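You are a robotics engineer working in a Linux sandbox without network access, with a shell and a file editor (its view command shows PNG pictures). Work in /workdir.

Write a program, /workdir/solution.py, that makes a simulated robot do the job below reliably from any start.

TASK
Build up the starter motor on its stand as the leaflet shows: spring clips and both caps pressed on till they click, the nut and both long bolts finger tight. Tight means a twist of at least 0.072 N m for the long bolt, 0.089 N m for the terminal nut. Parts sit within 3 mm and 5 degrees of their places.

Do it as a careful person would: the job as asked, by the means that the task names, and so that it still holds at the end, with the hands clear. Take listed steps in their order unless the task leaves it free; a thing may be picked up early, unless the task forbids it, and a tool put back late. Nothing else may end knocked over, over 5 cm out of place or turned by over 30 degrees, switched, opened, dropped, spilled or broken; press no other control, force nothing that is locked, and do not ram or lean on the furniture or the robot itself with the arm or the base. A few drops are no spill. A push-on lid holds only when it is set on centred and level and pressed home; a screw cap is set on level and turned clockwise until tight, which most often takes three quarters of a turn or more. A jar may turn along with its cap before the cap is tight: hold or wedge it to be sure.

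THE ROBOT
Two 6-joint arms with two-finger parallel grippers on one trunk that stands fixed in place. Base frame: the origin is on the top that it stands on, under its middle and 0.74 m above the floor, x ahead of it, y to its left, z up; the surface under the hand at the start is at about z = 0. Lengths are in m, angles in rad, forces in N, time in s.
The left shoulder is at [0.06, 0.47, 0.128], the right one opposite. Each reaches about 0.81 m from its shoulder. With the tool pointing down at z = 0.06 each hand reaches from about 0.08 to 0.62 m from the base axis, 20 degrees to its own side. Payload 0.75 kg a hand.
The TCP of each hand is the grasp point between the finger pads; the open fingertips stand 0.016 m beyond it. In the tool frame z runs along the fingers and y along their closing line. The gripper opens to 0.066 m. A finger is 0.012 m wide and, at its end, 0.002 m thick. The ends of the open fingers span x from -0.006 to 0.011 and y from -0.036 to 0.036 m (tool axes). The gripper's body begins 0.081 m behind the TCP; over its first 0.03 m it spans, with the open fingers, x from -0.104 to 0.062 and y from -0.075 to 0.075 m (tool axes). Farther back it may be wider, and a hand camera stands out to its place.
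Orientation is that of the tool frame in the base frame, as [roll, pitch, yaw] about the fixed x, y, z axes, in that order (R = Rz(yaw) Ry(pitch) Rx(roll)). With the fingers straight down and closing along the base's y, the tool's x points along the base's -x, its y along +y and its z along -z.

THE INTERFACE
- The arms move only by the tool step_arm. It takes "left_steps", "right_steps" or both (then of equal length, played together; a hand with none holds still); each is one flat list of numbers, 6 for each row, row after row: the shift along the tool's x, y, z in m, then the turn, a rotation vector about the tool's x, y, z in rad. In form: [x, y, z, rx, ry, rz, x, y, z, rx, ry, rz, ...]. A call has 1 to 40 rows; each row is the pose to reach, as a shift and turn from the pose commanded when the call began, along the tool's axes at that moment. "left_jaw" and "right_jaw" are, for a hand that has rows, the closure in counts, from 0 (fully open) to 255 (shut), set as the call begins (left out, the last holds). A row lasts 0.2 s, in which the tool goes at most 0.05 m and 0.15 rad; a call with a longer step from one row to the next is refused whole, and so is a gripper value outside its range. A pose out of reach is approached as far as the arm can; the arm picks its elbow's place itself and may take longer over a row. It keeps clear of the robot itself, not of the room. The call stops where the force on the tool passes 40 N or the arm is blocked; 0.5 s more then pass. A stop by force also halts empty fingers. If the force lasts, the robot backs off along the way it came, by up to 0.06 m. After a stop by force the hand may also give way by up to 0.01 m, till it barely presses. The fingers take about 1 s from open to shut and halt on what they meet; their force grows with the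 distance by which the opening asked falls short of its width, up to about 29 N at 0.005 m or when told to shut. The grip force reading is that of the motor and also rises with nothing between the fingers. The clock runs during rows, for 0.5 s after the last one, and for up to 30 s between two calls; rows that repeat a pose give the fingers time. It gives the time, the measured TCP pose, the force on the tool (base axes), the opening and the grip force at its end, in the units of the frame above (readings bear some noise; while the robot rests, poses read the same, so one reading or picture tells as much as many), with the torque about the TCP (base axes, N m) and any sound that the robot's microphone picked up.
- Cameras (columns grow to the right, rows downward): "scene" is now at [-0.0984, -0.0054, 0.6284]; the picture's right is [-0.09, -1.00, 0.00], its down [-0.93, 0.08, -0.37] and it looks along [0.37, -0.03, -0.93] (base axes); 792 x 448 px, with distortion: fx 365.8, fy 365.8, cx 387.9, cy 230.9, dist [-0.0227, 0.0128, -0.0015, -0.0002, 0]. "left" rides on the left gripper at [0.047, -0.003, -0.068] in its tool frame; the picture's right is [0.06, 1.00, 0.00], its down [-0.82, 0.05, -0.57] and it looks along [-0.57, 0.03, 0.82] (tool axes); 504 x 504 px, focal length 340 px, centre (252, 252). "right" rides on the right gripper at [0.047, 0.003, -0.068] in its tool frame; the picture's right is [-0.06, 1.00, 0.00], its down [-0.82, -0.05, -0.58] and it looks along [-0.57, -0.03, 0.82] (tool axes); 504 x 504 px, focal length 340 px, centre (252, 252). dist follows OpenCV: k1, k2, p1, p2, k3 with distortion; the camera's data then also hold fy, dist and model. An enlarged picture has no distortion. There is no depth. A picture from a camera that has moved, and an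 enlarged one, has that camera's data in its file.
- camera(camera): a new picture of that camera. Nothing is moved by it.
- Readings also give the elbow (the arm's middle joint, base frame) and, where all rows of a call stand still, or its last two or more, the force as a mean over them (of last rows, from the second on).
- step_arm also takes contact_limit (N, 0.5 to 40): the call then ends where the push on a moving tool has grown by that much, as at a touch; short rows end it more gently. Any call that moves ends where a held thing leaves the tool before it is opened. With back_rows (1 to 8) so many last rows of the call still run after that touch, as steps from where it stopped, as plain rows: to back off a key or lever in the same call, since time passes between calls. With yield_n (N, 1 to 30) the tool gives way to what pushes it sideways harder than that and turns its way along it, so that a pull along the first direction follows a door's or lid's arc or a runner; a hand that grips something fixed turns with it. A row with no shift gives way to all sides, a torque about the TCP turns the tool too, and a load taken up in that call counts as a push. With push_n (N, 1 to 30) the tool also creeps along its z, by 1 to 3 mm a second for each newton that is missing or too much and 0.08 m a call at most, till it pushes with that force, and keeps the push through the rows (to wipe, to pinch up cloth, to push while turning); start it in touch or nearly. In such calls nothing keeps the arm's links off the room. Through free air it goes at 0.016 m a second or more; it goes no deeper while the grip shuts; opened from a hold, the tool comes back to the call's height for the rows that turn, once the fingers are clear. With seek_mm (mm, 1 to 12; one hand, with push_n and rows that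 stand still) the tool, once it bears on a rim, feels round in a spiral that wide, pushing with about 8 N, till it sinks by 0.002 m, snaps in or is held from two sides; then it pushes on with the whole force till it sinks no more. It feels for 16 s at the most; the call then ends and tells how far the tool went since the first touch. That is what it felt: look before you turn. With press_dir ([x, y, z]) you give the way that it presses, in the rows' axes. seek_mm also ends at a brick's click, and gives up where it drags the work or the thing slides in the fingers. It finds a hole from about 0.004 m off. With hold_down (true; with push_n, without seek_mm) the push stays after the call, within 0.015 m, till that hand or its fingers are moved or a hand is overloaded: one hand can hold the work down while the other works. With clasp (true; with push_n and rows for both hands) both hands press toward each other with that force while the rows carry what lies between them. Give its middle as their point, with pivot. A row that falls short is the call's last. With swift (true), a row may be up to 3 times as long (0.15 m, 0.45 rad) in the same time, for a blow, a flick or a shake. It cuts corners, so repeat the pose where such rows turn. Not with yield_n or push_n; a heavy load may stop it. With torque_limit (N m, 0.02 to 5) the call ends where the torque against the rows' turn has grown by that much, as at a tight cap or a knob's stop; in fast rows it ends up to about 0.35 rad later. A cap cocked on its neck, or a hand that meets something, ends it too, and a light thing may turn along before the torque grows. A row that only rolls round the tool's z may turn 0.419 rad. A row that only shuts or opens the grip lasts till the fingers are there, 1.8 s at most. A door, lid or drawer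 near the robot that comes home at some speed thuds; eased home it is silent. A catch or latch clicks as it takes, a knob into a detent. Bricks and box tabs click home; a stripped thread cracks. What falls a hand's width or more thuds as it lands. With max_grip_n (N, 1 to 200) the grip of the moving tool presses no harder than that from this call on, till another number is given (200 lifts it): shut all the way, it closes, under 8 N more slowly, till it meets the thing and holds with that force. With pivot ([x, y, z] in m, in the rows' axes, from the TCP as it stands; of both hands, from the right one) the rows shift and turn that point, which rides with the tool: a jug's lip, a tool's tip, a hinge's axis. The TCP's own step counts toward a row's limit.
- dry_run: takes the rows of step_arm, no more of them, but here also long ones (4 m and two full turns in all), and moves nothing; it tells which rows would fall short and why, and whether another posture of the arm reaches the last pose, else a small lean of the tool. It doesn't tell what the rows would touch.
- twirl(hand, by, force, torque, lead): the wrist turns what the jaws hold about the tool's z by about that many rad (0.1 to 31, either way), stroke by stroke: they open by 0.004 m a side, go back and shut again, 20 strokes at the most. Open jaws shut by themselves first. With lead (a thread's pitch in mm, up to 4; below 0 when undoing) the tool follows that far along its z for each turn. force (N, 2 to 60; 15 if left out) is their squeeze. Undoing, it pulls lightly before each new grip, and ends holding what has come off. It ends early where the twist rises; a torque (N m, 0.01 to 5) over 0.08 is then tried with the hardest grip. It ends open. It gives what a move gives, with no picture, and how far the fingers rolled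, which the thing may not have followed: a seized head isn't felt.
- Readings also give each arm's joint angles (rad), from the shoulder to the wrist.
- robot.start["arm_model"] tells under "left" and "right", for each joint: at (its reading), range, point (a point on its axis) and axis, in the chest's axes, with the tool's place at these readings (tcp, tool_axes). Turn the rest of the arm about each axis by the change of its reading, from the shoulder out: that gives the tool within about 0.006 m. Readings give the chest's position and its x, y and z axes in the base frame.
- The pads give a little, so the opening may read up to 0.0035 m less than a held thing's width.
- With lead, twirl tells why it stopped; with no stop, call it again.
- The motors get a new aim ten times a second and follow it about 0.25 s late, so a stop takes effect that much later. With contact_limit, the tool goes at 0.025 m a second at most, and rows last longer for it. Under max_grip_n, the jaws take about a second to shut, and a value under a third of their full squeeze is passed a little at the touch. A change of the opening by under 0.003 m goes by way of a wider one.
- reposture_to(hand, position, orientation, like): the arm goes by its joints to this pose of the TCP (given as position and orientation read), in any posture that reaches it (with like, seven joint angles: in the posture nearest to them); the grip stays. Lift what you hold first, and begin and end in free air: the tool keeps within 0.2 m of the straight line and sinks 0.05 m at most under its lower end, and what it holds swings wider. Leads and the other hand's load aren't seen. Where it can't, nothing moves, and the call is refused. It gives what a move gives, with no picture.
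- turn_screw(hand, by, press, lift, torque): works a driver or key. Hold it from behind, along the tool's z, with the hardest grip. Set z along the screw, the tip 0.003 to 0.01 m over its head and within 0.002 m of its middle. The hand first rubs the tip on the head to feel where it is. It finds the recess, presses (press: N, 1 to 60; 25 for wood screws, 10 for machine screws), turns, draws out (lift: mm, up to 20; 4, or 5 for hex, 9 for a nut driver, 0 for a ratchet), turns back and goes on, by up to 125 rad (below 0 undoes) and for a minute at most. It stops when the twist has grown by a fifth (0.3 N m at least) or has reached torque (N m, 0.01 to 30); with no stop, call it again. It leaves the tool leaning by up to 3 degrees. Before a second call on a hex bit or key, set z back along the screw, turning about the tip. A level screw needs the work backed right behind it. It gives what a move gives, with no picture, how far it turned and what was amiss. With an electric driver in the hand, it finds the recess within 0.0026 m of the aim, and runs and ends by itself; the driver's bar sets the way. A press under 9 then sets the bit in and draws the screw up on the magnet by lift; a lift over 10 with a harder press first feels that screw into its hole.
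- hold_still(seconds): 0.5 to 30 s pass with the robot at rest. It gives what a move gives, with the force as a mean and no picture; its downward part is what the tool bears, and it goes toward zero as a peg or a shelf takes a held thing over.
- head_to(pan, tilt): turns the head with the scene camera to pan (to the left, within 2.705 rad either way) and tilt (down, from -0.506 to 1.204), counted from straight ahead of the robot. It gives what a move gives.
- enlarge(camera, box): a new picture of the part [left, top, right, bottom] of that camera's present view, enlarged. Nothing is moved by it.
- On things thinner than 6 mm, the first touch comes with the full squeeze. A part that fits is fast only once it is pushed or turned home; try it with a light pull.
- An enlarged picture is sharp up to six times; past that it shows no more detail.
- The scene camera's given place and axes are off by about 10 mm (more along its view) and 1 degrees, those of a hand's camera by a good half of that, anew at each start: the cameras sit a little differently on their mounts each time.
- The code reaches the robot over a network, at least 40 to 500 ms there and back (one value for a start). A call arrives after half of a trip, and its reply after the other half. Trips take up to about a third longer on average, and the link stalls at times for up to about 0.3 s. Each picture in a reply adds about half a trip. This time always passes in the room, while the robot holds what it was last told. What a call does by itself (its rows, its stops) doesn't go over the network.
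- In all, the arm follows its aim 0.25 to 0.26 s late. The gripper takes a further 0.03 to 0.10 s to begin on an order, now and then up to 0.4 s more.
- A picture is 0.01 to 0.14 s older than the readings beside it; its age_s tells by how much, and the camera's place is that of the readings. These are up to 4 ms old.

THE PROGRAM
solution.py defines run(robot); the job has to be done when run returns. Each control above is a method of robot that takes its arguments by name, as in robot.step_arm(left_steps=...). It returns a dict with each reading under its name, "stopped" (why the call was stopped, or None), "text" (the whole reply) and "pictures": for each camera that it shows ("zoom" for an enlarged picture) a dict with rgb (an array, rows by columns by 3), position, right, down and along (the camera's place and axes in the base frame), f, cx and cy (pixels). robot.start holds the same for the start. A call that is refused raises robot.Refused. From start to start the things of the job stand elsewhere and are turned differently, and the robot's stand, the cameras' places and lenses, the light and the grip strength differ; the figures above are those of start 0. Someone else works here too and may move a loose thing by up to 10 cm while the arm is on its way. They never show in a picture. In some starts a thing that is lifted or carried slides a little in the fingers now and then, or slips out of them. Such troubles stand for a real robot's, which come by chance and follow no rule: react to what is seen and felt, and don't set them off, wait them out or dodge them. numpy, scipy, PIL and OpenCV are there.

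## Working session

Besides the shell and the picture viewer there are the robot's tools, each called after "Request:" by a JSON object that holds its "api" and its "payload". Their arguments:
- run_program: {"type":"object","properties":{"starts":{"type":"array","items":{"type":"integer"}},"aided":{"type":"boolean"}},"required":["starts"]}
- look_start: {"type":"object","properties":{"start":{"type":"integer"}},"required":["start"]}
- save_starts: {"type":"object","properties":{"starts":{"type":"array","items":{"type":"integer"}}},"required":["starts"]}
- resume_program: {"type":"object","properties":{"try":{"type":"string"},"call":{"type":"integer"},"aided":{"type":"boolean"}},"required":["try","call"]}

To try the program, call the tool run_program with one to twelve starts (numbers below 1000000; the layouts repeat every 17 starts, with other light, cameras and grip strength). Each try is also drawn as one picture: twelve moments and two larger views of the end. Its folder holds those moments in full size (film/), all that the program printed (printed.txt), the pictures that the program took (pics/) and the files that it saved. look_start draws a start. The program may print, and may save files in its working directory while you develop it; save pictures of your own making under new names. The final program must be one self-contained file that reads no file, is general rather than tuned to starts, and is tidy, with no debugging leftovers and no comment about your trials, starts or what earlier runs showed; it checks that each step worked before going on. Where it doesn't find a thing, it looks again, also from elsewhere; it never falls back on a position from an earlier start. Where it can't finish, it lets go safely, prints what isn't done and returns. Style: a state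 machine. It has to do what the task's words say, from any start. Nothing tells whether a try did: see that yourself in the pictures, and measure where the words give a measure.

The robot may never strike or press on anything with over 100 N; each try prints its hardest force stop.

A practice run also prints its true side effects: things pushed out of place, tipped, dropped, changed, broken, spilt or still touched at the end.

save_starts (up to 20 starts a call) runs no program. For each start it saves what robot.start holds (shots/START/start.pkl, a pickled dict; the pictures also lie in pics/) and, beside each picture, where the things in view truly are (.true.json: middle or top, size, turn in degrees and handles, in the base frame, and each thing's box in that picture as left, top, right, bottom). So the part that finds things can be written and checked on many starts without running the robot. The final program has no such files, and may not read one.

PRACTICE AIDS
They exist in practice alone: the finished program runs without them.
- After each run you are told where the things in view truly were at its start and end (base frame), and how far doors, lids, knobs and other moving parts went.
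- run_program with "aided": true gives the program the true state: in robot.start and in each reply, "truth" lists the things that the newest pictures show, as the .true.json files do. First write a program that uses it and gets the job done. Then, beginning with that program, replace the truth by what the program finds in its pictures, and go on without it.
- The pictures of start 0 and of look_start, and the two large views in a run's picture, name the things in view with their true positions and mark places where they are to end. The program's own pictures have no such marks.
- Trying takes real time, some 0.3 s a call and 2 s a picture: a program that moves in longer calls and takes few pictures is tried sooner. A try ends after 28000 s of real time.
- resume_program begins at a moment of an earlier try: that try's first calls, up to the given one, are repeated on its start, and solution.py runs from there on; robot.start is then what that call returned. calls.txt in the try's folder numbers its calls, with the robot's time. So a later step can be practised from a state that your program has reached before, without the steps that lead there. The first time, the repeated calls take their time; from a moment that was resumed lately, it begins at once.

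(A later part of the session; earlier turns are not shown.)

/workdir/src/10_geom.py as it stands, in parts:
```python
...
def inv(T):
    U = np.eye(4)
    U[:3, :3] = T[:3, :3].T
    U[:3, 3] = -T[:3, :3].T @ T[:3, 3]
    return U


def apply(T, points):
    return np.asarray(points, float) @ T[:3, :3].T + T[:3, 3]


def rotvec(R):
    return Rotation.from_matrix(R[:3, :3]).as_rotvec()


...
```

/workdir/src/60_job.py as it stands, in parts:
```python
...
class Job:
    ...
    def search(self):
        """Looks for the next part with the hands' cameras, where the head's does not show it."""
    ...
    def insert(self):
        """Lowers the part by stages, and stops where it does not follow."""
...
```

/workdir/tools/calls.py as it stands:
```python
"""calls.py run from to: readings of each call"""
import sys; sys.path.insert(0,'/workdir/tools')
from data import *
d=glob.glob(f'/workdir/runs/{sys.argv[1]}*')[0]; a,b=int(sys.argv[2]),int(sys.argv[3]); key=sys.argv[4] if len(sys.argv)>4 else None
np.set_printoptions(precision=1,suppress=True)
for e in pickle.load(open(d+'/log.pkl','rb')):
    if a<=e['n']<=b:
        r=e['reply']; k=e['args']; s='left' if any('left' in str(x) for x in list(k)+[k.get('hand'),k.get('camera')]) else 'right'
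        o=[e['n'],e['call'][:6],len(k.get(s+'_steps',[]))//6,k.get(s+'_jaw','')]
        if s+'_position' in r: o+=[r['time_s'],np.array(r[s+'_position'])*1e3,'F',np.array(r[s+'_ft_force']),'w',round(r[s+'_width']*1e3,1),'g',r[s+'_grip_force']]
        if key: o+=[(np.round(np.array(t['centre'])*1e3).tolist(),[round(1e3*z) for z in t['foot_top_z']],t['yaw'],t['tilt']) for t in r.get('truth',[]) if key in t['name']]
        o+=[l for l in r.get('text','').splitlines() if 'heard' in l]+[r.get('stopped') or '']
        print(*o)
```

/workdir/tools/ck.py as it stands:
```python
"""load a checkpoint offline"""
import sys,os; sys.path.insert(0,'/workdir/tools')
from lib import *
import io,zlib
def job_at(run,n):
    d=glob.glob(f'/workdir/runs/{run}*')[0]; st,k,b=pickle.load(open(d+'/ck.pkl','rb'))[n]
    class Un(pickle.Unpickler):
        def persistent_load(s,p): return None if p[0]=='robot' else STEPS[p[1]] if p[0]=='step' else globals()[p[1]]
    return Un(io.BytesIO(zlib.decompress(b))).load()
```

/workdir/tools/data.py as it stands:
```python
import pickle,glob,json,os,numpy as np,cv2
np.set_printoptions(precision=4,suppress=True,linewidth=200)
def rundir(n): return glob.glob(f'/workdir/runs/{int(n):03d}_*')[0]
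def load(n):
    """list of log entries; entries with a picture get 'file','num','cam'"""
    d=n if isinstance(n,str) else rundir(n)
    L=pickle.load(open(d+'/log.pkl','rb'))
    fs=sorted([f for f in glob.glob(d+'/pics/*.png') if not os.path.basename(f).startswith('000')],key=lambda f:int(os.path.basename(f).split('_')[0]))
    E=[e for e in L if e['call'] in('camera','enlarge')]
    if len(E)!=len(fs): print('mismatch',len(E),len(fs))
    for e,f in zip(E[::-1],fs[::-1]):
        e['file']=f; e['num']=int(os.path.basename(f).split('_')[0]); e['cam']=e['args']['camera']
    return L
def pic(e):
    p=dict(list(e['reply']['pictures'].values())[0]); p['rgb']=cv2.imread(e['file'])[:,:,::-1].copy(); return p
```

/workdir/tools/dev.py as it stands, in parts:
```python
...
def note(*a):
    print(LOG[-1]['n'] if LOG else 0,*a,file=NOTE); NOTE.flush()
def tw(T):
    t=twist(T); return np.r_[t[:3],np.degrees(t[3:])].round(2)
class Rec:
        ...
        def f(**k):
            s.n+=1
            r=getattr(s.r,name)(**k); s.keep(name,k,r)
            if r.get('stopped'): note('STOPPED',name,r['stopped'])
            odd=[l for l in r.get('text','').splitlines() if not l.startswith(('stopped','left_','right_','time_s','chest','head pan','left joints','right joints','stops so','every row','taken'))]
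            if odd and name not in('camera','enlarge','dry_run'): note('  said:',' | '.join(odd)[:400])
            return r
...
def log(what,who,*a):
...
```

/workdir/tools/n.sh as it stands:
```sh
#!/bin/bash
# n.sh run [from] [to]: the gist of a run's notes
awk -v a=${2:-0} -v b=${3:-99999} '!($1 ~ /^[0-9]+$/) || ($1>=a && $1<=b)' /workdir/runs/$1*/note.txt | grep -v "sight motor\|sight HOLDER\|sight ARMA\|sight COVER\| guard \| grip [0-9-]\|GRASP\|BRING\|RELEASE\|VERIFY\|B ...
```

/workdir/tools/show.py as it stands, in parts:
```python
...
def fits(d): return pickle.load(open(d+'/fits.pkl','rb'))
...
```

```bash
cd /workdir && grep "fingers\|sight motor" runs/031_start87/note.txt | sed -n 1,36p | cut -c1-130; tools/n.sh 031_start87 420 1100 | grep -v "hover\|twisted" | grep "trouble\|missed\|verify\|CHOOSE\|STOPPED" | cut -c1-220; python tools/show.py 031_start87 165 171 175 181 --sc 2 --crop 500 --cols 2
```

```text
10     fingers fingers 0.95 110 [ 1.9  2.8 -4.1  0.6 -0.3 -0.2] ± [0.1 0.1 0.2 0.2 0.2]
10     sight motor 0.71 962 [-4.1 -7.5  4.4 -1.6  0.4  2.7] ± [0.1 0.2 0.4 0.1 0.1]
12     fingers fingers 0.89 110 [-3.3  3.1  3.4  0.7 -0.1 -0.2] ± [0.1 0.1 0.2 0.2 0.2]
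12     sight motor 0.65 819 [ 0.1 -0.7  0.2 -0.1 -0.1  0. ] ± [0.2 0.3 0.3 0.1 0.1]
14     sight motor 0.69 868 [-1.   1.4 -0.   0.3  0.3 -0.1] ± [0.1 0.1 0.4 0.1 0.1]
17     sight motor 0.71 863 [-0.1  0.2 -0.4 -0.   0.  -0. ] ± [0.2 0.2 0.4 0.1 0.1]
19     sight motor 0.64 756 [ 0.2 -0.5  0.6  0.1 -0.2  0. ] ± [0.2 0.2 0.2 0.1 0.1]
30     sight motor 0.7 534 [-0.8  0.4  0.1  0.   0.  -0.1] ± [0.1 0.1 0.2 0.1 0.1]
46     sight motor 0.68 568 [-0.2  0.3  0.3 -0.   0.  -0.1] ± [0.1 0.1 0.2 0.1 0.1]
57     sight motor 0.62 325 [-0.6  0.1  0.3 -0.   0.1 -0.1] ± [0.1 0.2 0.2 0.1 0.1]
65     sight motor 0.67 410 [ 0.2  0.3  0.1 -0.   0.   0.1] ± [0.1 0.2 0.2 0.1 0.1]
76     sight motor 0.69 306 [-0.4  0.1  0.   0.   0.  -0.1] ± [0.1 0.1 0.3 0.1 0.1]
84     sight motor 0.66 309 [-0.   0.5 -0.6  0.1 -0.3 -0.2] ± [0.1 0.2 0.4 0.1 0.1]
87     fingers fingers 0.95 112 [ 0.  -3.  -6.4 -0.2 -0.2  0.1] ± [0.1 0.1 0.2 0.2 0.2]
87     sight motor 0.66 941 [ 18.5 -30.3  -3.8  -3.8  -1.4  -5. ] ± [0.2 0.2 0.5 0.1 0.1]
89     fingers fingers 0.83 112 [-3.5 -3.3 -1.5 -0.3  0.2 -0.1] ± [0.1 0.1 0.2 0.2 0.3]
89     sight motor 0.67 726 [-1.  -0.1 -3.1  0.1  0.6 -0.3] ± [0.2 0.3 0.4 0.1 0.1]
91     sight motor 0.59 872 [-1.  -2.9  0.6 -0.7  0.1  0.1] ± [0.2 0.2 0.5 0.1 0.1]
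94     sight motor 0.66 940 [ 1.  -0.2 -0.  -0.  -0.1  0. ] ± [0.2 0.2 0.5 0.1 0.1]
96     sight motor 0.69 806 [-1.  -0.7 -1.3 -0.1  0.1 -0.1] ± [0.2 0.2 0.3 0.1 0.1]
107     sight motor 0.63 395 [-1.6 -0.5 -0.2 -0.1  0.1 -0.1] ± [0.2 0.3 0.5 0.1 0.1]
133     sight motor 0.61 409 [ 0.1 -0.5 -0.3 -0.1 -0.   0. ] ± [0.2 0.3 0.3 0.1 0.1]
146     sight motor 0.67 408 [ 0.2 -0.  -0.4  0.  -0.1  0.1] ± [0.1 0.1 0.3 0.1 0.1]
161     sight motor 0.65 421 [-0.1  0.1  0.1  0.2 -0.1  0.1] ± [0.1 0.1 0.2 0.1 0.1]
173     sight motor 0.59 633 [ 0.4  0.3  0.3  0.1 -0.1 -0.1] ± [0.1 0.2 0.3 0.1 0.1]
175     sight motor 0.61 585 [ 0.5  0.3  0.4  0.  -0.1 -0.1] ± [0.1 0.1 0.3 0.1 0.1]
181     sight motor 0.6 599 [ 0.2  0.   0.   0.  -0.1 -0. ] ± [0.1 0.1 0.3 0.1 0.1]
186     sight motor 0.6 589 [ 0.  -0.1  0.1 -0.  -0.1 -0. ] ± [0.1 0.1 0.3 0.1 0.1]
191     sight motor 0.61 592 [ 0.2  0.1  0.1  0.  -0.  -0.1] ± [0.1 0.1 0.3 0.1 0.1]
198     sight motor 0.6 587 [ 0.1  0.3  0.1  0.  -0.  -0.1] ± [0.1 0.1 0.3 0.1 0.1]
203     sight motor 0.61 584 [-0.1  0.   0.1 -0.  -0.  -0. ] ± [0.1 0.1 0.3 0.1 0.1]
208     sight motor 0.61 589 [ 0.1 -0.1  0.2 -0.  -0.  -0. ] ± [0.1 0.1 0.3 0.1 0.1]
213     sight motor 0.6 597 [ 0.1 -0.1  0.3 -0.  -0.1 -0. ] ± [0.1 0.1 0.3 0.1 0.1]
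223     sight motor 0.6 619 [ 0.1  0.2  0.3  0.  -0.  -0.1] ± [0.1 0.1 0.3 0.1 0.1]
225     sight motor 0.59 592 [ 0.3 -0.   0.2  0.  -0.1 -0.1] ± [0.1 0.1 0.3 0.1 0.1]
232     sight motor 0.61 601 [ 0.   0.1  0.1  0.  -0.  -0. ] ± [0.1 0.1 0.3 0.1 0.1]
423 sight NUT 0.61 217 [1.5 0.5 -0. 0.1 -0.4 -1.1] | verify felt [1.4 1. 6. 0.2 -0.2 0.1] seen [1.2 0.2 5.9 0. -0.2 -0.9] | [729s] TIGHTEN
467 STOPPED step_arm stopped in row 9 (right hand): the torque grew by the amount asked; the commanded pose is now the measured one
474 [850s] CHOOSE brush | [850s] EXAMINE | [850s] PLAN
494 sight BRUSH 0.66 98 [0.1 -0.4 -0.6 0.6 -1.6 -1. ] | verify felt [0.2 -0. -0.1 -0.1 -0.1 0.2] seen [0.3 -0.3 -0.5 1.3 -0.5 -0.8] | [886s] CHOOSE brush | [886s] EXAMINE | [886s] PLAN
515 sight BRUSH 0.68 97 [1.6 -0.8 2. 0.1 0.6 0.4] | verify felt [0.4 0.4 0.4 0.2 -0. -0. ] seen [-0.1 1. 0.2 -0.6 -0.2 0.3] | [927s] CHOOSE brush | [927s] EXAMINE | [927s] PLAN
537 sight BRUSH 0.65 141 [-0.6 0.5 5.6 -1. -0.1 2. ] | verify felt [-0.2 0.3 -0.2 0. 0.2 179.6] seen [-0.4 0.3 4.6 1. -0.9 -178.6] | [963s] INSPECT
541 inspected 0.6 186 [0.2 -0.6 -0.4 0.7 0.4 179.8] | inspected 0.6 187 [0.2 -0.7 -0.5 -0.6 0.5 0.1] | [971s] CHOOSE brush | [971s] EXAMINE | [971s] PLAN
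580 sight BRUSH 0.72 112 [-0.9 0.2 -0.1 -0.4 0.3 0.3] | verify felt [0.3 0.1 -0.5 -0. -0.1 179.9] seen [0.2 -0.5 -0.8 0.6 0.2 -179.8] | [1041s] CHOOSE spring clip | [1041s] EXAMINE | [1041s] PLAN
621 sight CLIP 0.58 240 [-0.5 0.2 0.8 0.2 -1.2 0.3] | verify felt [0.5 0.6 -0.2 0. 0.6 179.6] seen [0.3 0.2 0.4 1.1 1.4 179.9] | [1124s] CHOOSE spring clip | [1124s] EXAMINE | [1124s] PLAN
644 sight CLIP 0.6 214 [-0.1 0.1 1.4 -0.8 -3.4 0.5] | verify felt [-0.3 0.1 -0.2 0. 0.8 179.9] seen [-0. 0.2 1.2 2.5 -4. -179.5] | [1168s] CHOOSE spring clip | [1168s] EXAMINE | [1168s] PLAN
666 sight CLIP 0.59 218 [-0.4 -0.2 1.3 -0.7 -1.9 0.7] | verify felt [0.4 -0.3 0.3 -0.4 0.2 179.9] seen [-0.1 -0.3 1. 2.5 1.3 -179.4] | [1208s] CHOOSE spring clip | [1208s] EXAMINE | [1208s] PLAN
687 sight CLIP 0.62 214 [-0.8 -0.1 0.9 -0.6 1.1 0.4] | verify felt [0.4 0.3 -0.2 0.3 0.8 -179.9] seen [0.4 -0.3 0.4 1.6 -0.4 -179.5] | [1246s] CHOOSE thrust collar
712 sight COLLAR 0.63 131 [-0.2 -0.1 1.7 -1.4 -0.3 0. ] | verify felt [0.2 -1.3 -0.1 0.1 0.1 -30.1] seen [-0.2 -0.1 1.5 -1. -0.5 -30.1] | [1291s] CHOOSE end cover | [1291s] EXAMINE | [1291s] PLAN
738 verify felt [-0.2 0.1 0.7 0.3 0.1 0.2] seen [-0.5 0.1 0.4 -0.4 0.2 0.2] | [1338s] CHOOSE long bolt
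774 sight BOLT 0.64 125 [-0.2 0.3 -1.6 0.3 -0.8 -2.4] | verify felt [0.7 -0.3 4.1 -0.2 0. 59.7] seen [-0.3 0. 3.5 0.7 -0.7 57.3] | [1398s] TIGHTEN
823 STOPPED step_arm stopped in row 20 (right hand): the torque grew by the amount asked; the commanded pose is now the measured one
828 [1527s] CHOOSE long bolt | [1527s] EXAMINE | [1527s] PLAN
860 sight BOLT 0.58 148 [0.5 0.9 -2.6 -0.2 0.6 6.7] | verify felt [2.2 -0. 5. -0.3 -0.2 30.1] seen [-0.3 0.6 2.7 -0.6 0.6 36.8] | [1584s] TIGHTEN
915 STOPPED step_arm stopped in row 5 (right hand): the torque grew by the amount asked; the commanded pose is now the measured one
925 [1722s] CHOOSE red cap | [1722s] EXAMINE | [1722s] PLAN
953 trouble the right arm stopped short: out of reach | [1760s] RECOVER
955 trouble the right arm stopped short: out of reach | [1762s] RECOVER
962 STOPPED step_arm stopped in row 1 (right hand): the force on the tool passed its limit at 48 N (the readings are from after the stop); the command
963 trouble the right arm stopped short: stopped in row 1 (right hand): the force on the tool passed its limit at 48 N (the readings are from after th | [1778s] RECOVER
966 trouble the right arm stopped short: out of reach | [1784s] RECOVER
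998 sight RED_CAP 0.71 123 [-0.5 0.1 1.7 0.3 -0.2 0. ] | verify felt [0.9 1.1 -0.5 0.7 -0.2 0.4] seen [-0.4 0.2 1.4 0.2 -0.2 0.4] | [1845s] CHOOSE grey cap | [1845s] EXAMINE | [1845s] PLAN
1020 sight GREY_CAP 0.59 140 [0.1 0.4 0.3 -0.1 0.4 -0. ] | verify felt [0.9 0.8 0.1 0.2 -0.1 -30.1] seen [0.3 0.2 0.5 -0.1 0.4 -30.1] | [1885s] CHOOSE | [1885s] FINISH
```

View /tmp/a.png

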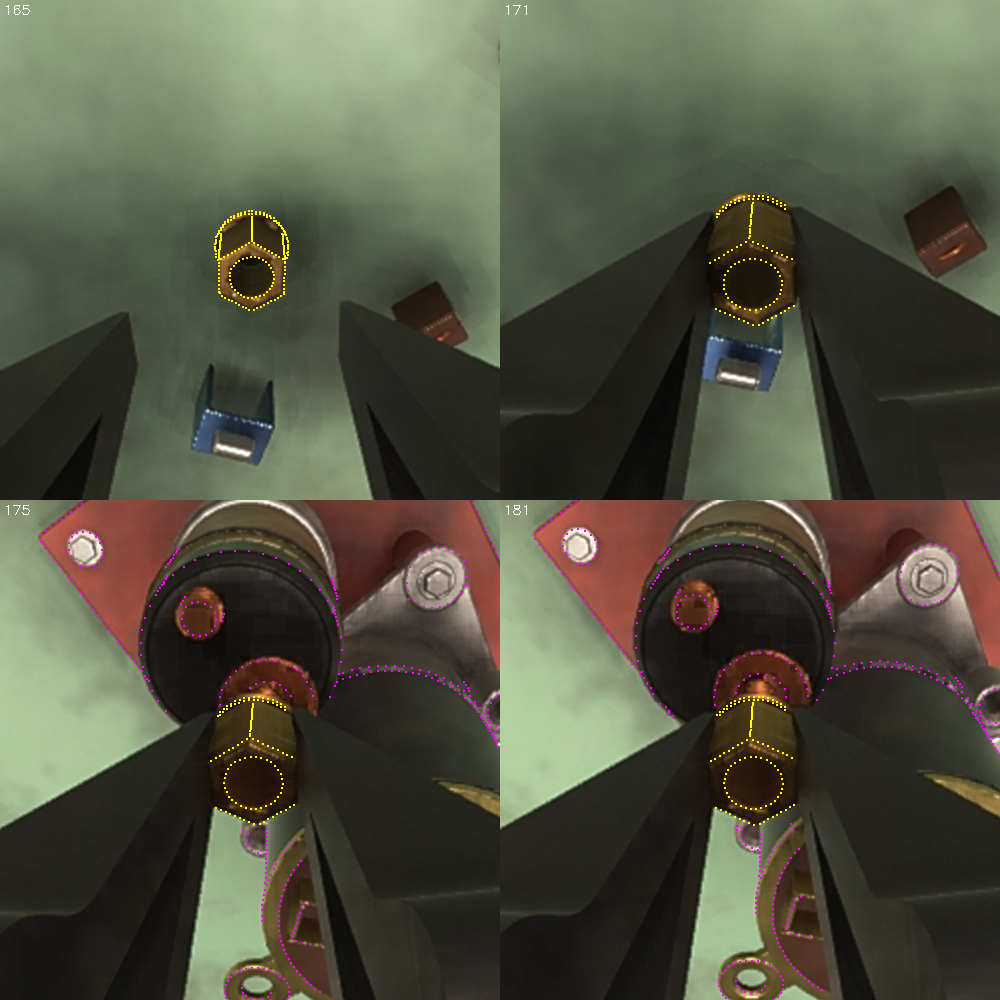

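```bash
cd /workdir && cat > /tmp/t3.py <<'EOF'
import sys; sys.path.insert(0,'/workdir/tools')
from ck import *
np.set_printoptions(precision=1,suppress=True,linewidth=200)
for d in sorted(glob.glob('/workdir/runs/03*')):
    F=pickle.load(open(d+'/fits.pkl','rb')); ck=pickle.load(open(d+'/ck.pkl','rb'))
    fs=[f for f in F if f['what']=='fingers']
    print(d[-11:],' | '.join(f"{f['n']} {f['fit']['score']:.2f} {tw(inv(f['cam'])@inv(f['fit']['seen'])@f['cam'])}" for f in fs[-2:]),end=' ')
    j=job_at(d.split('/')[-1],max(ck)); h=j.hands['right']; print('final',np.r_[h.x[13:16],np.degrees(h.x[16:19])])
    H=[f for f in F if f['what']=='held' and f['name'] in('NUT','BRUSH','CLIP') and f['fit']['seen'] is not None]
    Y=np.array([np.r_[apply(f['fit']['seen'],(0,0,10))[1],np.degrees(f['fit']['seen'][1,2])] for f in H])
    if len(Y): print('      y of held middles, roll: nut',Y[[f['name']=='NUT' for f in H]].mean(0),'others',Y[[f['name']!='NUT' for f in H]].mean(0),Y[[f['name']!='NUT' for f in H]].std(0))
EOF
python /tmp/t3.py 2>&1 | grep -v Warn
```

```text
030_start67 87 0.88 [ 1.3  1.  25.7 -0.1 -0.1 -0.3] | 89 0.87 [ 1.4  1.  25.6 -0.1 -0.1 -0.3] final [ 1.3  1.8 26.2  0.2  0.1 -0.1]
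      y of held middles, roll: nut [-0.   0.3] others [-0.  -0.5] [0.2 1.6]
030_start70 251 0.93 [-2.2  1.7  1.1  0.2  0.2 -0.6] | 253 0.88 [-2.2  1.8  1.1  0.2  0.2 -0.5] final [0. 0. 0. 0. 0. 0.]
030_start71 102 0.92 [ 2.3 -3.8 -6.   0.1 -0.3  0.3] | 104 0.79 [ 2.8 -4.7 -6.  -0.4 -0.5  0.3] final [ 2.1 -3.4 -5.7  0.3 -0.1  0.3]
      y of held middles, roll: nut [ 0.  -0.2] others [-0.  0.] [0.3 2.1]
030_start73  final [0. 0. 0. 0. 0. 0.]
030_start75 106 0.95 [-2.1 -3.8 -3.4 -0.1 -0.1  0.6] | 108 0.82 [-1.8 -4.2 -3.5 -0.3 -0.2  0.6] final [-2.6 -3.4 -2.8 -0.1  0.1  0.6]
      y of held middles, roll: nut [-0.1  0.5] others [-0.2  0. ] [0.1 1.9]
030_start77 88 0.79 [ 3.5 -7.1  7.1  0.2  0.1  0. ] | 90 0.94 [ 3.4 -7.   7.1  0.2  0.1  0. ] final [ 3.3 -6.3  7.6  0.4  0.2  0. ]
      y of held middles, roll: nut [-0.2  1.2] others [-0.1  0.4] [0.2 1. ]
030_start78 93 0.95 [-1.  -3.  -7.7 -0.3 -0.7 -0.3] | 95 0.84 [-1.1 -3.1 -7.7 -0.4 -0.6 -0.3] final [-1.1 -2.2 -7.   0.  -0.4 -0.3]
      y of held middles, roll: nut [0.1 0.7] others [ 0.1 -0.5] [0.4 2.2]
030_start79 90 0.93 [ 0.5 -2.1 -2.1 -0.6 -1.   0.1] | 92 0.83 [ 0.8 -2.4 -2.1 -0.8 -1.1  0.1] final [-0.2 -1.4 -1.4 -0.4 -0.7  0.2]
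      y of held middles, roll: nut [-0.   0.5] others [-0.  -0.1] [0.2 1.2]
031_start82 88 0.93 [ 0.7 -1.4 -0.5 -0.1 -0.7  0.1] | 90 0.85 [ 0.9 -1.8 -0.4 -0.3 -0.8  0.1] final [ 0.3 -1.2 -0.1 -0.1 -0.4  0.2]
      y of held middles, roll: nut [-0.   0.2] others [-0.  -0.2] [0.1 1.4]
031_start83 677 0.82 [-5.  -2.9 11.2 -0.7 -0.3  0.4] | 679 0.91 [-4.7 -2.8 11.3 -0.6 -0.5  0.4] final [-5.  -2.6 11.2 -0.5 -0.2  0.4]
      y of held middles, roll: nut [0.1 0.9] others [-0.1 -0.3] [0.1 1.3]
031_start85 86 0.93 [ 4.   1.5 13.8  0.1  0.2  0.3] | 88 0.85 [ 4.2  1.4 13.8  0.   0.1  0.3] final [ 3.8  2.2 14.1  0.4  0.3  0.4]
      y of held middles, roll: nut [-0.2  0.7] others [-0.1  0.1] [0.2 1.2]
031_start87 87 0.95 [  3.2  -3.4 -15.9   0.2  -0.1  -0.2] | 89 0.83 [  3.7  -4.3 -15.8  -0.2  -0.3  -0.1] final [  2.7  -3.2 -15.1   0.3   0.   -0.1]
      y of held middles, roll: nut [-0.2  0.4] others [-0.   1.1] [0.4 3.3]
031_start89 90 0.95 [ 0.2 -0.6 -6.7 -0.2 -0.7  0.5] | 92 0.84 [ 0.3 -0.9 -6.7 -0.3 -0.7  0.5] final [-0.2 -0.  -6.  -0.  -0.4  0.5]
      y of held middles, roll: nut [-0.   1.1] others [ 0.2 -0.8] [0.2 1.8]
031_start90 89 0.93 [ 9.6  2.9 10.9 -0.1 -0.3  0.8] | 91 0.85 [ 9.7  2.8 11.  -0.2 -0.3  0.8] final [ 9.   3.6 11.6  0.1  0.   0.8]
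      y of held middles, roll: nut [-0.2  1.4] others [-0.1 -0.5] [0.3 1.6]
031_start91 105 0.93 [ -5.3   2.1 -10.4  -0.4  -0.5   0.1] | 107 0.87 [ -5.2   1.8 -10.5  -0.6  -0.5   0.1] final [-6.   2.4 -9.7 -0.4 -0.2  0.2]
      y of held middles, roll: nut [0.1 0.8] others [-0.  -0.4] [0.5 2.9]
031_start93 100 0.95 [ 4.7 -2.7 -3.3 -0.1 -0.4  0.4] | 102 0.86 [ 4.9 -2.9 -3.2 -0.2 -0.5  0.5] final [ 4.4 -2.  -2.8  0.2 -0.1  0.5]
      y of held middles, roll: nut [-0.   1.6] others [ 0.2 -0. ] [0.2 0.7]
```

```bash
cd /workdir && cat > /tmp/t4.py <<'EOF'
import sys; sys.path.insert(0,'/workdir/tools')
from ck import *
import collections
np.set_printoptions(precision=1,suppress=True,linewidth=220)
R=collections.defaultdict(list)
for d in sorted(glob.glob('/workdir/runs/029*')+glob.glob('/workdir/runs/03*')):
    F=pickle.load(open(d+'/fits.pkl','rb')); ck=pickle.load(open(d+'/ck.pkl','rb'))
    notes=open(d+'/note.txt').read().splitlines()
    ups=[int(l.split()[0]) for i,l in enumerate(notes) if 'SIZE_UP' in l and 'grasped' in notes[i-1]]
    for f in F:
        if f['what']=='held' and f['n']-1 in ups and f['fit']['seen'] is not None:
            sh=globals()[f['name']]; m=sh.points.mean(0); fit=f['fit']
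            # most visible part is near the fingers
            P=apply(inv(fit['prior']),(0,0,10)); P[:2]*=(f['name']=='HOUSING')
            a,b=apply(fit['prior'],P),apply(fit['seen'],P); v=a-f['cam'][:3,3]; v/=np.linalg.norm(v); p=np.cross((0,1,0),v)
            C=fit['doubt']; J=np.c_[fit['seen'][:3,:3],-fit['seen'][:3,:3]@np.array([[0,-P[2],P[1]],[P[2],0,-P[0]],[-P[1],P[0],0]])]
            R[f['name']].append((d[-2:],(b-a)@v,(b-a)@p,(b-a)[1],np.sqrt(v@J@C@J.T@v),np.degrees(rotvec(fit['seen']@inv(fit['prior'])))[0],np.degrees(rotvec(fit['seen']@inv(fit['prior'])))[1]))
for k,r in R.items():
    A=np.array([x[1:] for x in r]); print(k,len(r),'mean',A.mean(0),'sd',A.std(0)); 
    if len(r)<30: print('    along',' '.join(f'{x[0]}:{x[1]:.1f}' for x in r))
EOF
python /tmp/t4.py 2>&1 | grep -v Warn
```

```text
PINION 18 mean [ 0.4  0.  -0.   0.5 -0.1 -0.1] sd [0.6 0.5 0.1 0.  0.2 0.3]
    along 52:0.2 63:-0.3 64:0.1 67:0.3 70:1.2 71:0.9 75:0.9 77:0.4 78:1.0 79:0.5 82:-0.1 83:0.1 85:0.4 87:1.6 89:-0.1 90:0.0 91:0.8 93:-0.9
PLATE 18 mean [ 0.4 -0.1 -0.   0.3 -0.2  0. ] sd [1.  0.3 0.1 0.  0.2 0.2]
    along 52:-0.4 63:-0.2 64:0.2 67:-0.5 70:0.3 71:2.6 75:0.6 77:1.1 78:1.7 79:0.7 82:0.8 83:-1.2 85:0.5 87:0.6 89:-0.7 90:0.6 91:1.9 93:-1.5
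HOUSING 17 mean [-0.4  1.1  0.4  8.4 -0.3  0.1] sd [0.5 0.5 0.2 0.4 0.4 0.4]
    along 52:-1.2 63:-0.5 64:-0.1 67:-0.6 71:0.1 75:-0.8 77:-0.2 78:0.6 79:-0.3 82:-0.0 83:-0.7 85:-0.5 87:-1.3 89:-0.1 90:-0.6 91:-0.0 93:-0.5
ARMATURE 17 mean [-0.2 -0.3  0.3  0.2 -0.1 -0.9] sd [0.7 0.4 0.4 0.  1.1 0.4]
    along 52:-0.7 63:-0.5 64:0.3 67:-0.2 71:-0.5 75:0.4 77:0.0 78:0.1 79:-0.1 82:-2.2 83:-0.4 85:1.2 87:-0.4 89:0.9 90:-0.3 91:-0.2 93:-0.8
HOLDER 17 mean [-0.  -0.2 -0.   0.2 -0.2 -0.1] sd [0.3 0.4 0.1 0.  0.1 0.1]
    along 52:0.4 63:-0.3 64:-0.1 67:-0.4 71:0.3 75:0.2 77:0.1 78:0.2 79:0.3 82:-0.5 83:0.2 85:0.4 87:0.2 89:-0.6 90:0.1 91:-0.0 93:-0.4
NUT 19 mean [ 1.7 -0.1 -0.   0.9  0.7 -1.9] sd [1.1 0.4 0.1 0.1 1.  0.8]
    along 52:1.3 63:2.1 64:1.9 67:0.6 71:3.5 75:2.2 77:1.8 78:1.8 79:1.7 82:2.5 83:1.2 85:1.0 87:2.7 87:3.6 87:1.0 89:1.4 90:-1.5 91:2.4 93:1.1
BRUSH 68 mean [ 0.4 -0.   0.   1.1 -0.3 -0.2] sd [1.1 0.5 0.4 0.6 1.7 1.4]
CLIP 68 mean [-0.9 -0.2 -0.1  0.7  0.  -0.4] sd [0.8 0.4 0.2 0.1 0.3 1.3]
COLLAR 17 mean [ 0.9 -0.3  0.   1.  -0.1  1.3] sd [1.1 1.1 0.1 0.1 0.8 1.5]
    along 52:2.2 63:3.0 64:0.5 67:1.4 71:0.7 75:0.6 77:0.4 78:0.5 79:0.9 82:-0.8 83:1.9 85:2.6 87:-0.5 89:1.6 90:0.5 91:-0.7 93:1.3
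COVER 16 mean [-0.3  0.   0.   0.2  0.  -0.1] sd [0.4 0.7 0.2 0.  0.1 0.2]
    along 52:-0.1 63:0.0 64:-0.9 67:-0.4 71:0.0 75:-0.5 77:-0.2 78:-0.5 79:0.3 82:-1.3 85:0.3 87:-0.5 89:-0.6 90:-0.2 91:-0.5 93:-0.2
BOLT 28 mean [ 1.3 -0.4  0.2  0.6  0.3 -0.2] sd [0.9 0.5 0.4 0.1 0.6 0.6]
    along 52:1.3 52:1.7 63:0.2 63:0.5 64:1.1 64:1.5 67:1.8 71:1.8 75:1.9 77:1.1 77:-0.0 78:0.5 78:1.1 79:0.9 82:-1.5 82:0.3 85:2.5 85:3.0 87:2.3 87:0.8 89:1.5 89:1.6 90:2.1 90:2.3 91:2.0 91:1.4 93:1.3 93:1.0
RED_CAP 13 mean [ 0.2 -0.5 -0.1  0.9 -0.1 -0.2] sd [1.4 0.3 0.2 0.1 0.8 1.3]
    along 52:0.7 63:0.0 64:0.4 77:-0.2 78:-0.3 82:3.8 85:-1.2 87:0.3 87:1.3 89:-0.5 90:-2.0 91:1.0 93:-0.8
GREY_CAP 12 mean [-0.5 -0.4 -0.1  0.6 -0.5  0.1] sd [1.1 0.3 0.2 0.1 0.4 1. ]
    along 52:0.8 63:-1.2 64:0.6 77:-1.4 78:-1.1 82:-0.1 85:-1.6 87:0.7 89:-1.4 90:-2.2 91:1.2 93:-0.6
```

```bash
cd /workdir && cat > tools/misses.py <<'EOF'
import re,glob,sys,collections
R=collections.defaultdict(list)
for d in sorted(sum([glob.glob(f'/workdir/runs/{a}*') for a in sys.argv[1:]],[])):
    kind=None;m=0
    for l in open(d+'/note.txt'):
        g=re.search('CHOOSE (.*)',l)
        if g: kind=g[1].strip()
        if ' missed [' in l: m+=1
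        if 'BOOK' in l: R[kind].append(m); m=0
for k,r in R.items(): print(f'{k:15s}',' '.join(map(str,r)))
EOF
python tools/misses.py 029 030 031; tools/n.sh 031_start87 925 1000 | cut -c1-200; python tools/calls.py 031_start87 948 968 | cut -c1-330
```

```text
drive pinion    0 0 0 0 0 0 0 0 0 0 0 0 0 0 0 0 0 0
centre plate    0 0 0 0 0 0 0 0 0 0 0 0 0 0 0 0 0 0
field housing   0 0 0 0 0 0 0 0 0 0 0 0 0 0 0 0 0
armature        0 0 0 0 0 0 0 0 1 0 0 0 0 0 0 0 0
brush holder    0 0 0 0 0 0 0 0 0 0 1 0 0 0 0 0 0
terminal nut    0 0 0 0 0 0 0 0 0 0 2 0 28 0 1 0 0
brush           0 0 0 0 0 0 0 0 0 0 0 0 0 0 0 0 0 0 0 0 0 0 0 0 0 0 0 0 0 1 0 0 0 0 0 0 0 0 0 0 0 0 0 0 0 0 0 0 0 0 0 0 0 0 0 1 0 0 0 0 0 0 0 0 0 0 0 0
spring clip     0 0 0 0 0 0 0 0 0 0 0 0 0 0 0 0 0 0 0 0 0 0 0 0 0 0 0 0 0 0 0 0 0 0 0 0 0 0 0 0 0 0 0 0 0 0 0 0 0 0 0 0 0 0 0 0 0 0 0 0 0 0 0 0 0 0 0 0
thrust collar   0 0 0 0 0 0 0 0 0 0 0 0 0 0 0 0
end cover       0 0 0 0 0 0 0 0 0 0 0 0 0 0 0 0
long bolt       0 2 0 0 0 0 0 0 0 0 0 0 0 0 0 0 0 0 0 0 0 0 0 0
red cap         0 0 0 0 0 0 0 0 0 0 0 0
grey cap        0 0 0 0 0 0 0 0 0 0 0 0

925 [1722s] CHOOSE red cap | [1722s] EXAMINE | [1722s] PLAN
944 grips 7.0 right 22.9 66.0 True
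946 sight RED_CAP 0.69 83 [-0.1 -0.5 0.5 0.2 -0.1 -3.1] | part [-0.1 -0.7 0. 0. -0. 0. ] [-142.3 -352.1 0. ] -4
949 lowered [0.3 -0.4 -0.1]
950 grasped 17.5
951 [1758s] SIZE_UP
952 held RED_CAP 0.68 60 [0.1 0.9 -0.1 0.5 0.9 0. ] | hold 2.8 [0.2 0.8 -0. 0.3 0.6 0.1]
953 trouble the right arm stopped short: out of reach | [1760s] RECOVER
955 trouble the right arm stopped short: out of reach | [1762s] RECOVER
957 [1764s] SET_DOWN
958 landing [156.1 -253.8 22.5] 22.9 0.7
960 lowered [-0.6 -0.5 3.2]
962 STOPPED step_arm stopped in row 1 (right hand): the force on the tool passed its limit at 48 N (the readings are from after the stop); the command
963 trouble the right arm stopped short: stopped in row 1 (right hand): the force on the tool passed its limit at 48 N (the readings are from after th | [1778s] RECOVER
964 [1780s] SIZE_UP
966 trouble the right arm stopped short: out of reach | [1784s] RECOVER
967 [1786s] SET_DOWN
968 landing [156.1 -253.8 22.5] 22.9 0.7
972 lowered [-0.6 0. 0. ]
976 [1806s] EXAMINE
978 lies 1/-47:0.80x125 90/33:0.48x108 90/-62:0.56x125 179/133:0.63x150 1/-46:0.79x125 | sight RED_CAP 0.79 125 [0.1 -0.1 -0.2 0. 0.1 -0. ] | part [0. 0. 0. 0. 0. 0.] [-25.7 -264.4 -0. ] 0 | [1810s] P
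979 grips 13.5 right 0.0 35 True
981 sight RED_CAP 0.7 123 [-0.2 -1.4 0.1 0.1 -0. 0.1] | part [-0.2 -1.5 0. 0. -0. 0. ] [-26. -265.9 -0. ] 0
984 lowered [-0.2 0.9 0.3]
985 grasped 13.8
986 [1826s] SIZE_UP
987 held RED_CAP 0.69 70 [0.8 0.8 -0.7 0.4 -0.5 -0. ] | hold 1.7 [0.7 0.6 -0.3 0.3 -0.4 -0. ]
989 held RED_CAP 0.58 71 [-0.2 -0.3 0.2 -1.1 0.2 0. ] | hold 1.3 [-0. -0.1 -0. -0.2 0.1 0. ] | align [1.5 -0.2 -4.1] [0.3 -0. -0.3]
990 entry [-0.5 0.2 -0.2]
991 stage 5.5 [-0.2 -0.5 -0.4]
992 stage 3.5 [-0.6 -0.4 -0.6] | [1837s] PRESS
993 pressed 5 [186. -77.3 165.9] 13.8 0
994 pressed 8 [186.1 -77.1 163.8] 13.8 1
998 sight RED_CAP 0.71 123 [-0.5 0.1 1.7 0.3 -0.2 0. ] | verify felt [0.9 1.1 -0.5 0.7 -0.2 0.4] seen [-0.4 0.2 1.4 0.2 -0.2 0.4] | [1845s] CHOOSE grey cap | [1845s] EXAMINE | [1845s] PLAN
999 grips 13.5 right 0.0 47 True
948 step_a 3  1753.1 [  60.2 -347.8   30. ] F [-0.2  1.8  6.2] w 66.0 g 0.1 
949 step_a 3  1754.7 [  59.8 -348.    25.5] F [1.9 1.7 6.6] w 66.0 g 0.1 
950 step_a 1 255 1755.8 [  59.6 -348.1   25.4] F [ 0.1  2.6 -3.3] w 17.5 g 0.1 
951 step_a 5  1757.7 [  59.3 -347.    55. ] F [ 0.5  0.9 -8.7] w 13.7 g 32.7 
952 camera 0  
953 step_a 16  1760.2 [  59.2 -348.1   83.8] F [ 1.6  0.9 -7.6] w 13.7 g 32.5 
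955 step_a 10  1762.0 [  59.1 -347.7   84.8] F [ 0.1  1.8 -8.6] w 13.7 g 32.5 
957 step_a 4  1764.1 [  59.1 -348.1   86.1] F [ 0.  -0.6 -8.8] w 13.7 g 33.2 
958 dry_ru 8  
959 step_a 13  1773.0 [ 171.1 -262.3   27.6] F [0.5 1.4 5.5] w 13.7 g 32.5 
960 step_a 2  1774.3 [ 170.6 -261.3   24.8] F [-4.4 -8.7 33.3] w 13.7 g 33.3 
961 step_a 3  1775.9 [ 170.2 -260.3   21.2] F [-4.9 -7.3 35. ] w 13.7 g 33.0 
962 step_a 1  1777.4 [ 170.  -260.    20.2] F [-1.5 -4.7 -2.5] w 13.7 g 32.9 stopped in row 1 (right hand): the force on the tool passed its limit at 48 N (the readings are from after the stop); the commanded pose is now the measured one
963 repost 0  1778.5 [ 169.7 -259.8   20.6] F [ 0.   0.6 -3.6] w 13.7 g 33.4 
964 step_a 4  1780.2 [ 170.5 -257.3   43.1] F [ 1.2 -0.4 -8.7] w 13.7 g 33.1 
965 step_a 13  1782.8 [  60.2 -346.4  104. ] F [2.4 0.1 6.1] w 13.7 g 33.3 
966 repost 0  1784.0 [  60.  -346.6  103.5] F [-0.9  2.5 -6.4] w 13.7 g 33.0 
967 step_a 4  1785.8 [  59.8 -346.5  124.2] F [ 0.   0.8 -8.6] w 13.7 g 33.0 
968 dry_ru 8  
```

```bash
cd /workdir && grep "^95[1-9]\|^96[4-6]" runs/031_start87/note.txt | cut -c1-420; grep -h "out of reach" runs/02[5-9]*/note.txt runs/03*/note.txt | grep said | cut -c1-250; sed -n 950,957p runs/031_start87/calls.txt | cut -c1-300; cat src/45_room.py
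```

```text
951 [1758s] SIZE_UP 
952     held RED_CAP 0.68 60 [ 0.1  0.9 -0.1  0.5  0.9  0. ] ± [0.2 0.2 1.  0.6 0.8]
952   hold 2.8 [ 0.2  0.8 -0.   0.3  0.6  0.1]
952 [1758s] BRING 
953   said: right hand out of reach, approached as far as the arm can: row 1 (row 1: the arm would meet the robot's body; short by 0.006 m and 0.0 rad)
953   trouble the right arm stopped short: out of reach
953 [1760s] RECOVER 
955   said: right hand out of reach, approached as far as the arm can: row 1 (row 1: the arm would meet the robot's body; short by 0.043 m and 0.07 rad)
955   trouble the right arm stopped short: out of reach
955 [1762s] RECOVER 
957 [1764s] SET_DOWN 
958   guard every row is in reach
958   landing [ 156.1 -253.8   22.5] 22.9 0.7
964 [1780s] SIZE_UP 
965   said: right hand out of reach, approached as far as the arm can: row 8 (row 8: the arm would meet the robot's body; short by 0.004 m and 0.0 rad)
966   trouble the right arm stopped short: out of reach
966 [1784s] RECOVER 
50   said: right hand out of reach, approached as far as the arm can: row 1 (row 1: the arm would meet the robot's body; short by 0.003 m and 0.0 rad)
151   said: left hand out of reach, approached as far as the arm can: row 12 (row 12: the arm can't take that pose from this posture; short by 0.01 m and 0.0 rad)
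629   said: right hand out of reach, approached as far as the arm can: row 8 (row 8: the arm would meet the robot's body; short by 0.004 m and 0.0 rad)
324   said: right hand out of reach, approached as far as the arm can: row 19 (row 19: the arm can't take that pose from this posture; short by 0.019 m and 0.017 rad)
328   said: right hand out of reach, approached as far as the arm can: row 2 (row 2: the arm can't take that pose from this posture; short by 0.017 m and 0.0 rad)
332   said: right hand out of reach, approached as far as the arm can: row 2 (row 2: the arm can't take that pose from this posture; short by 0.017 m and 0.0 rad)
336   said: right hand out of reach, approached as far as the arm can: row 2 (row 2: the arm can't take that pose from this posture; short by 0.011 m and 0.0 rad)
340   said: right hand out of reach, approached as far as the arm can: row 2 (row 2: the arm can't take that pose from this posture; short by 0.015 m and 0.0 rad)
353   said: right hand out of reach, approached as far as the arm can: row 2 (row 2: the arm can't take that pose from this posture; short by 0.014 m and 0.0 rad)
721   said: right hand out of reach, approached as far as the arm can: row 11 (row 11: the arm would meet the robot's body; short by 0.009 m and 0.0 rad)
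732   said: right hand out of reach, approached as far as the arm can: row 12 (row 12: the arm would meet the robot's body; short by 0.016 m and 0.0 rad)
643   said: right hand out of reach, approached as far as the arm can: row 1 (row 1: the arm can't take that pose from this posture; short by 0.021 m and 0.0 rad)
645   said: right hand out of reach, approached as far as the arm can: row 1 (row 1: the arm can't take that pose from this posture; short by 0.009 m and 0.0 rad)
688   said: right hand out of reach, approached as far as the arm can: row 2 (row 2: the arm would meet the robot's body; short by 0.006 m and 0.0 rad)
630   said: right hand out of reach, approached as far as the arm can: row 2 (row 2: the arm can't take that pose from this posture; short by 0.028 m and 0.052 rad)
887   said: right hand out of reach, approached as far as the arm can: row 6 (row 6: the arm would meet the robot's body; short by 0.009 m and 0.0 rad)
447   said: right hand out of reach, approached as far as the arm can: row 6 (row 6: the arm would meet the robot's body; short by 0.011 m and 0.0 rad)
423   said: right hand out of reach, approached as far as the arm can: row 2 (row 2: the arm would meet the robot's body; short by 0.007 m and 0.017 rad)
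953   said: right hand out of reach, approached as far as the arm can: row 1 (row 1: the arm would meet the robot's body; short by 0.006 m and 0.0 rad)
955   said: right hand out of reach, approached as far as the arm can: row 1 (row 1: the arm would meet the robot's body; short by 0.043 m and 0.07 rad)
965   said: right hand out of reach, approached as far as the arm can: row 8 (row 8: the arm would meet the robot's body; short by 0.004 m and 0.0 rad)
950 1755.8 s step_arm
951 1757.7 s step_arm
952 1758.1 s camera
953 1760.2 s step_arm
954 1762.0 s step_arm
955 1764.1 s step_arm
956 1769.5 s dry_run
957 1773.0 s step_arm


# ---------------------------------------------------------------- room to move in

def fingers(width):
    """The two fingers at this opening, in the tool frame."""
    shape = Shape(1.0)
    for side in (1, -1):
        near, far, outer, back, inner, *root = (np.array(
            [(9.04, 0, 15.3), (-0.56, -0.08, 15), (9.04, 1.35, 16.3), (15.31, 15.11, -15), (-13.23, 3.51, -20),
             (-0.56, 1.35, 16), (-11.5, 15, -15), (16, 3.5, -20), (-25, 7, -55), (22, 7, -55), (-25, 35, -50), (23, 35, -50)])
            + (0, width / 2, 0)) * (1, side, 1)
        for a, b in ((near, far), (outer, back), (far, inner)):
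            shape.line(a, b)
        shape.hull([near, far, outer, back, inner] + root)
    return shape


@lru_cache(maxsize=None)
def hand_points(width, pads=True):
    """Points on the outside of the hand at this opening, in the tool frame."""
    points = []
    for z in (16, 10, 3, -5, -15, -26, -37, -48, -62):
        back = 16 - z
        xs = np.linspace(np.clip(-0.6 - 0.36 * back, -25, -6 * pads), min(9 + 0.25 * back, 26), 3 + (back > 12) + (back > 40))
        ys = np.linspace(0.1 * back, min(1.4 + 0.44 * back, 28), 2 + (back > 25)) + width / 2
        points += [(x, side * y, z) for x in xs for y in ys for side in (1, -1)]
    rail, camera, housing, motor = (-22, 22, 76, -76, -102), (22, 62, 10, -70, -92), (-113, -40, 24, -97, -138), (-40, 26, 26, -88, -160)
    for x0, x1, half, low, high in (rail, camera, housing, motor):
        xs, ys, zs = (np.linspace(a, b, int(abs(b - a) / 12) + 2) for a, b in ((x0, x1), (-half, half), (low, high)))
        points += [(x, y, low) for x in xs for y in ys]
        points += [(x, y, z) for z in zs[:0:-2] for x in xs for y in ys if x in (x0, x1) or abs(y) == half]
    return np.array(points, float)


class Room:
    """What stands on the table, each thing as a few upright blocks with rounded corners."""

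    def __init__(self):
        self.things = {}

    def put(self, name, T, blocks):
        """Each block is x, y, half length, half width, corner radius and top, in the thing's frame."""
        rows = [np.r_[apply(T, (x, y, 0))[:2], yaw_of(T), hx, hy, r, top + T[2, 3]] for x, y, hx, hy, r, top in blocks]
        self.things[name] = np.array(rows)

    def gap(self, points, without=()):
        """The least distance from the points to anything but the things named."""
        blocks = np.vstack([rows for name, rows in self.things.items() if name not in without])
        low, high = points.min(0) - 40, points.max(0) + 40
        size = np.hypot(blocks[:, 3], blocks[:, 4])[:, None] + blocks[:, 5:6]
        blocks = blocks[((blocks[:, :2] + size > low[:2]) & (blocks[:, :2] - size < high[:2])).all(1) & (blocks[:, 6] > low[2])]
        if not len(blocks):
            return 40.0
        x, y, yaw, hx, hy, r, top = blocks.T[:, :, None]
        dx, dy, c, s = points[:, 0] - x, points[:, 1] - y, np.cos(yaw), np.sin(yaw)
        u, v = np.abs(c * dx + s * dy) - hx, np.abs(c * dy - s * dx) - hy
        aside = np.hypot(np.maximum(u, 0), np.maximum(v, 0)) + np.minimum(np.maximum(u, v), 0) - r
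        above = points[:, 2] - top
        gaps = np.hypot(np.maximum(aside, 0), np.maximum(above, 0)) + np.minimum(np.maximum(aside, above), 0)
        return min(40.0, float(gaps.min()))

    def screens(self, point, eye, without=()):
        """Whether the point lies in or behind anything but the things named, as seen from eye."""
        return self.gap(np.linspace(point, point + 0.6 * (eye - point), 80), without) < 0
```

```bash
cd /workdir && cat > /tmp/t5.py <<'EOF'
import sys; sys.path.insert(0,'/workdir/tools')
from lib import *
np.set_printoptions(precision=1,suppress=True,linewidth=220)
for d in sorted(glob.glob('/workdir/runs/02[5-9]*')+glob.glob('/workdir/runs/03*')):
    try: L=pickle.load(open(d+'/log.pkl','rb'))
    except: continue
    st={int(l.split()[0]):l.split()[2] for l in open(d+'/note.txt') if re.match(r'\d+ \[\d+s\]',l)}
    for i,e in enumerate(L):
        t=e['reply'].get('text','')
        if e['call']=='step_arm' and 'out of reach' in t:
            s='left' if 'left_steps' in e['args'] else 'right'; r=e['reply']
            p=np.array(r[s+'_position'])*1e3; R=Rotation.from_euler('xyz',r[s+'_orientation']).as_matrix()
            o=p[:2]-(60,470 if s=='left' else -470); u=o/np.linalg.norm(o)
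            p0=[np.array(x['reply'][s+'_position'])*1e3 for x in L[:i] if s+'_position' in x['reply']][-1]
            print(d[-11:],e['n'],st[max(k for k in st if k<e['n'])],s,'from',p0,'to',p,'r',round(np.linalg.norm(o)),'tool x,z . out',(R[:2,[0,2]].T@u).round(2).tolist(),'w',round(r[s+'_width']*1e3),'body' if 'body' in t else 'posture',np.array(r[s+'_joint angles'])[[1,3,5]].round(2).tolist())
EOF
python /tmp/t5.py
```

```text
025_start18 50 GRASP right from [  84.2 -263.1   30.5] to [  84.4 -263.3   30.3] r 208 tool x,z . out [-0.62, 0.68] w 7 body [-0.31, 3.0, 0.76]
025_start30 151 GRASP left from [352.6 149.3  73.1] to [198.6 219.6  88. ] r 286 tool x,z . out [-0.68, 0.74] w 20 posture [-0.48, 2.77, 0.02]
028_start35 629 APPROACH right from [ 207.  -332.7  291.2] to [ 116.4 -359.5   92.3] r 124 tool x,z . out [-0.8, -0.58] w 66 body [-0.2, 2.41, 1.55]
028_start46 324 SET_DOWN right from [  76.6 -209.3   44.3] to [  54.9 -209.   102. ] r 261 tool x,z . out [-0.61, 0.79] w 14 posture [-0.67, 2.87, 0.02]
028_start46 328 SET_DOWN right from [  55.5 -210.8  119.6] to [  53.9 -210.3  100.7] r 260 tool x,z . out [-0.62, 0.79] w 14 posture [-0.67, 2.87, 0.04]
028_start46 332 SET_DOWN right from [  54.8 -211.5  118.7] to [  54.9 -209.2  101.7] r 261 tool x,z . out [-0.62, 0.79] w 14 posture [-0.67, 2.86, 0.04]
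028_start46 336 SET_DOWN right from [  55.4 -210.4  119.3] to [  55.9 -209.8   96. ] r 260 tool x,z . out [-0.62, 0.78] w 14 posture [-0.65, 2.88, 0.02]
028_start46 340 SET_DOWN right from [  56.2 -211.4  116.3] to [  54.8 -209.8  100.4] r 260 tool x,z . out [-0.62, 0.79] w 14 posture [-0.67, 2.87, 0.04]
028_start46 353 APPROACH right from [  56.9 -207.8   52.4] to [  58.  -208.3   91.4] r 262 tool x,z . out [-0.61, 0.79] w 32 posture [-0.62, 2.89, -0.04]
028_start46 721 APPROACH right from [ 210.4 -330.   286.4] to [  62.9 -340.2   91.7] r 130 tool x,z . out [-0.92, -0.37] w 65 body [-0.37, 2.48, 1.43]
028_start46 732 APPROACH right from [ 211.8 -329.8  286.5] to [  59.3 -338.3  100.2] r 132 tool x,z . out [-0.83, -0.55] w 65 body [-0.22, 2.38, 1.57]
028_start47 643 SET_DOWN right from [  66.9 -205.4   48.1] to [  66.5 -205.9   60. ] r 264 tool x,z . out [-0.71, 0.7] w 15 posture [-0.46, 2.86, -0.04]
028_start47 645 RECOVER right from [  66.5 -204.9   61.1] to [  66.5 -207.4   61.7] r 263 tool x,z . out [-0.72, 0.7] w 15 posture [-0.47, 2.85, -0.01]
028_start47 688 GRASP right from [ 153.7 -373.6   30.7] to [ 153.4 -373.8   29.8] r 134 tool x,z . out [-0.95, -0.19] w 36 body [-0.35, 2.67, 1.01]
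028_start50 630 APPROACH right from [ 183.2 -251.    47.7] to [ 180.  -247.6   81.3] r 253 tool x,z . out [-0.64, 0.76] w 36 posture [-0.62, 2.91, -0.01]
028_start50 887 APPROACH right from [ 207.1 -333.1  286.9] to [ 131.9 -370.8   97.8] r 123 tool x,z . out [-0.9, -0.42] w 66 body [-0.37, 2.47, 1.48]
029_start52 447 APPROACH right from [ 206.8 -330.3  288.8] to [ 178.1 -397.6   97. ] r 139 tool x,z . out [-0.84, -0.36] w 39 body [-0.34, 2.44, 1.45]
029_start63 423 GRASP right from [  61.3 -337.7   62.9] to [  60.6 -336.8   51.2] r 133 tool x,z . out [-0.83, -0.55] w 66 body [-0.08, 2.45, 1.36]
031_start87 953 BRING right from [  59.3 -347.    55. ] to [  59.2 -348.1   83.8] r 122 tool x,z . out [-0.89, -0.44] w 14 body [-0.32, 2.49, 1.43]
031_start87 955 RECOVER right from [  59.2 -348.1   83.8] to [  59.1 -347.7   84.8] r 122 tool x,z . out [-0.89, -0.44] w 14 body [-0.33, 2.49, 1.44]
031_start87 965 SIZE_UP right from [ 170.5 -257.3   43.1] to [  60.2 -346.4  104. ] r 124 tool x,z . out [-0.9, -0.43] w 14 body [-0.37, 2.45, 1.51]
```

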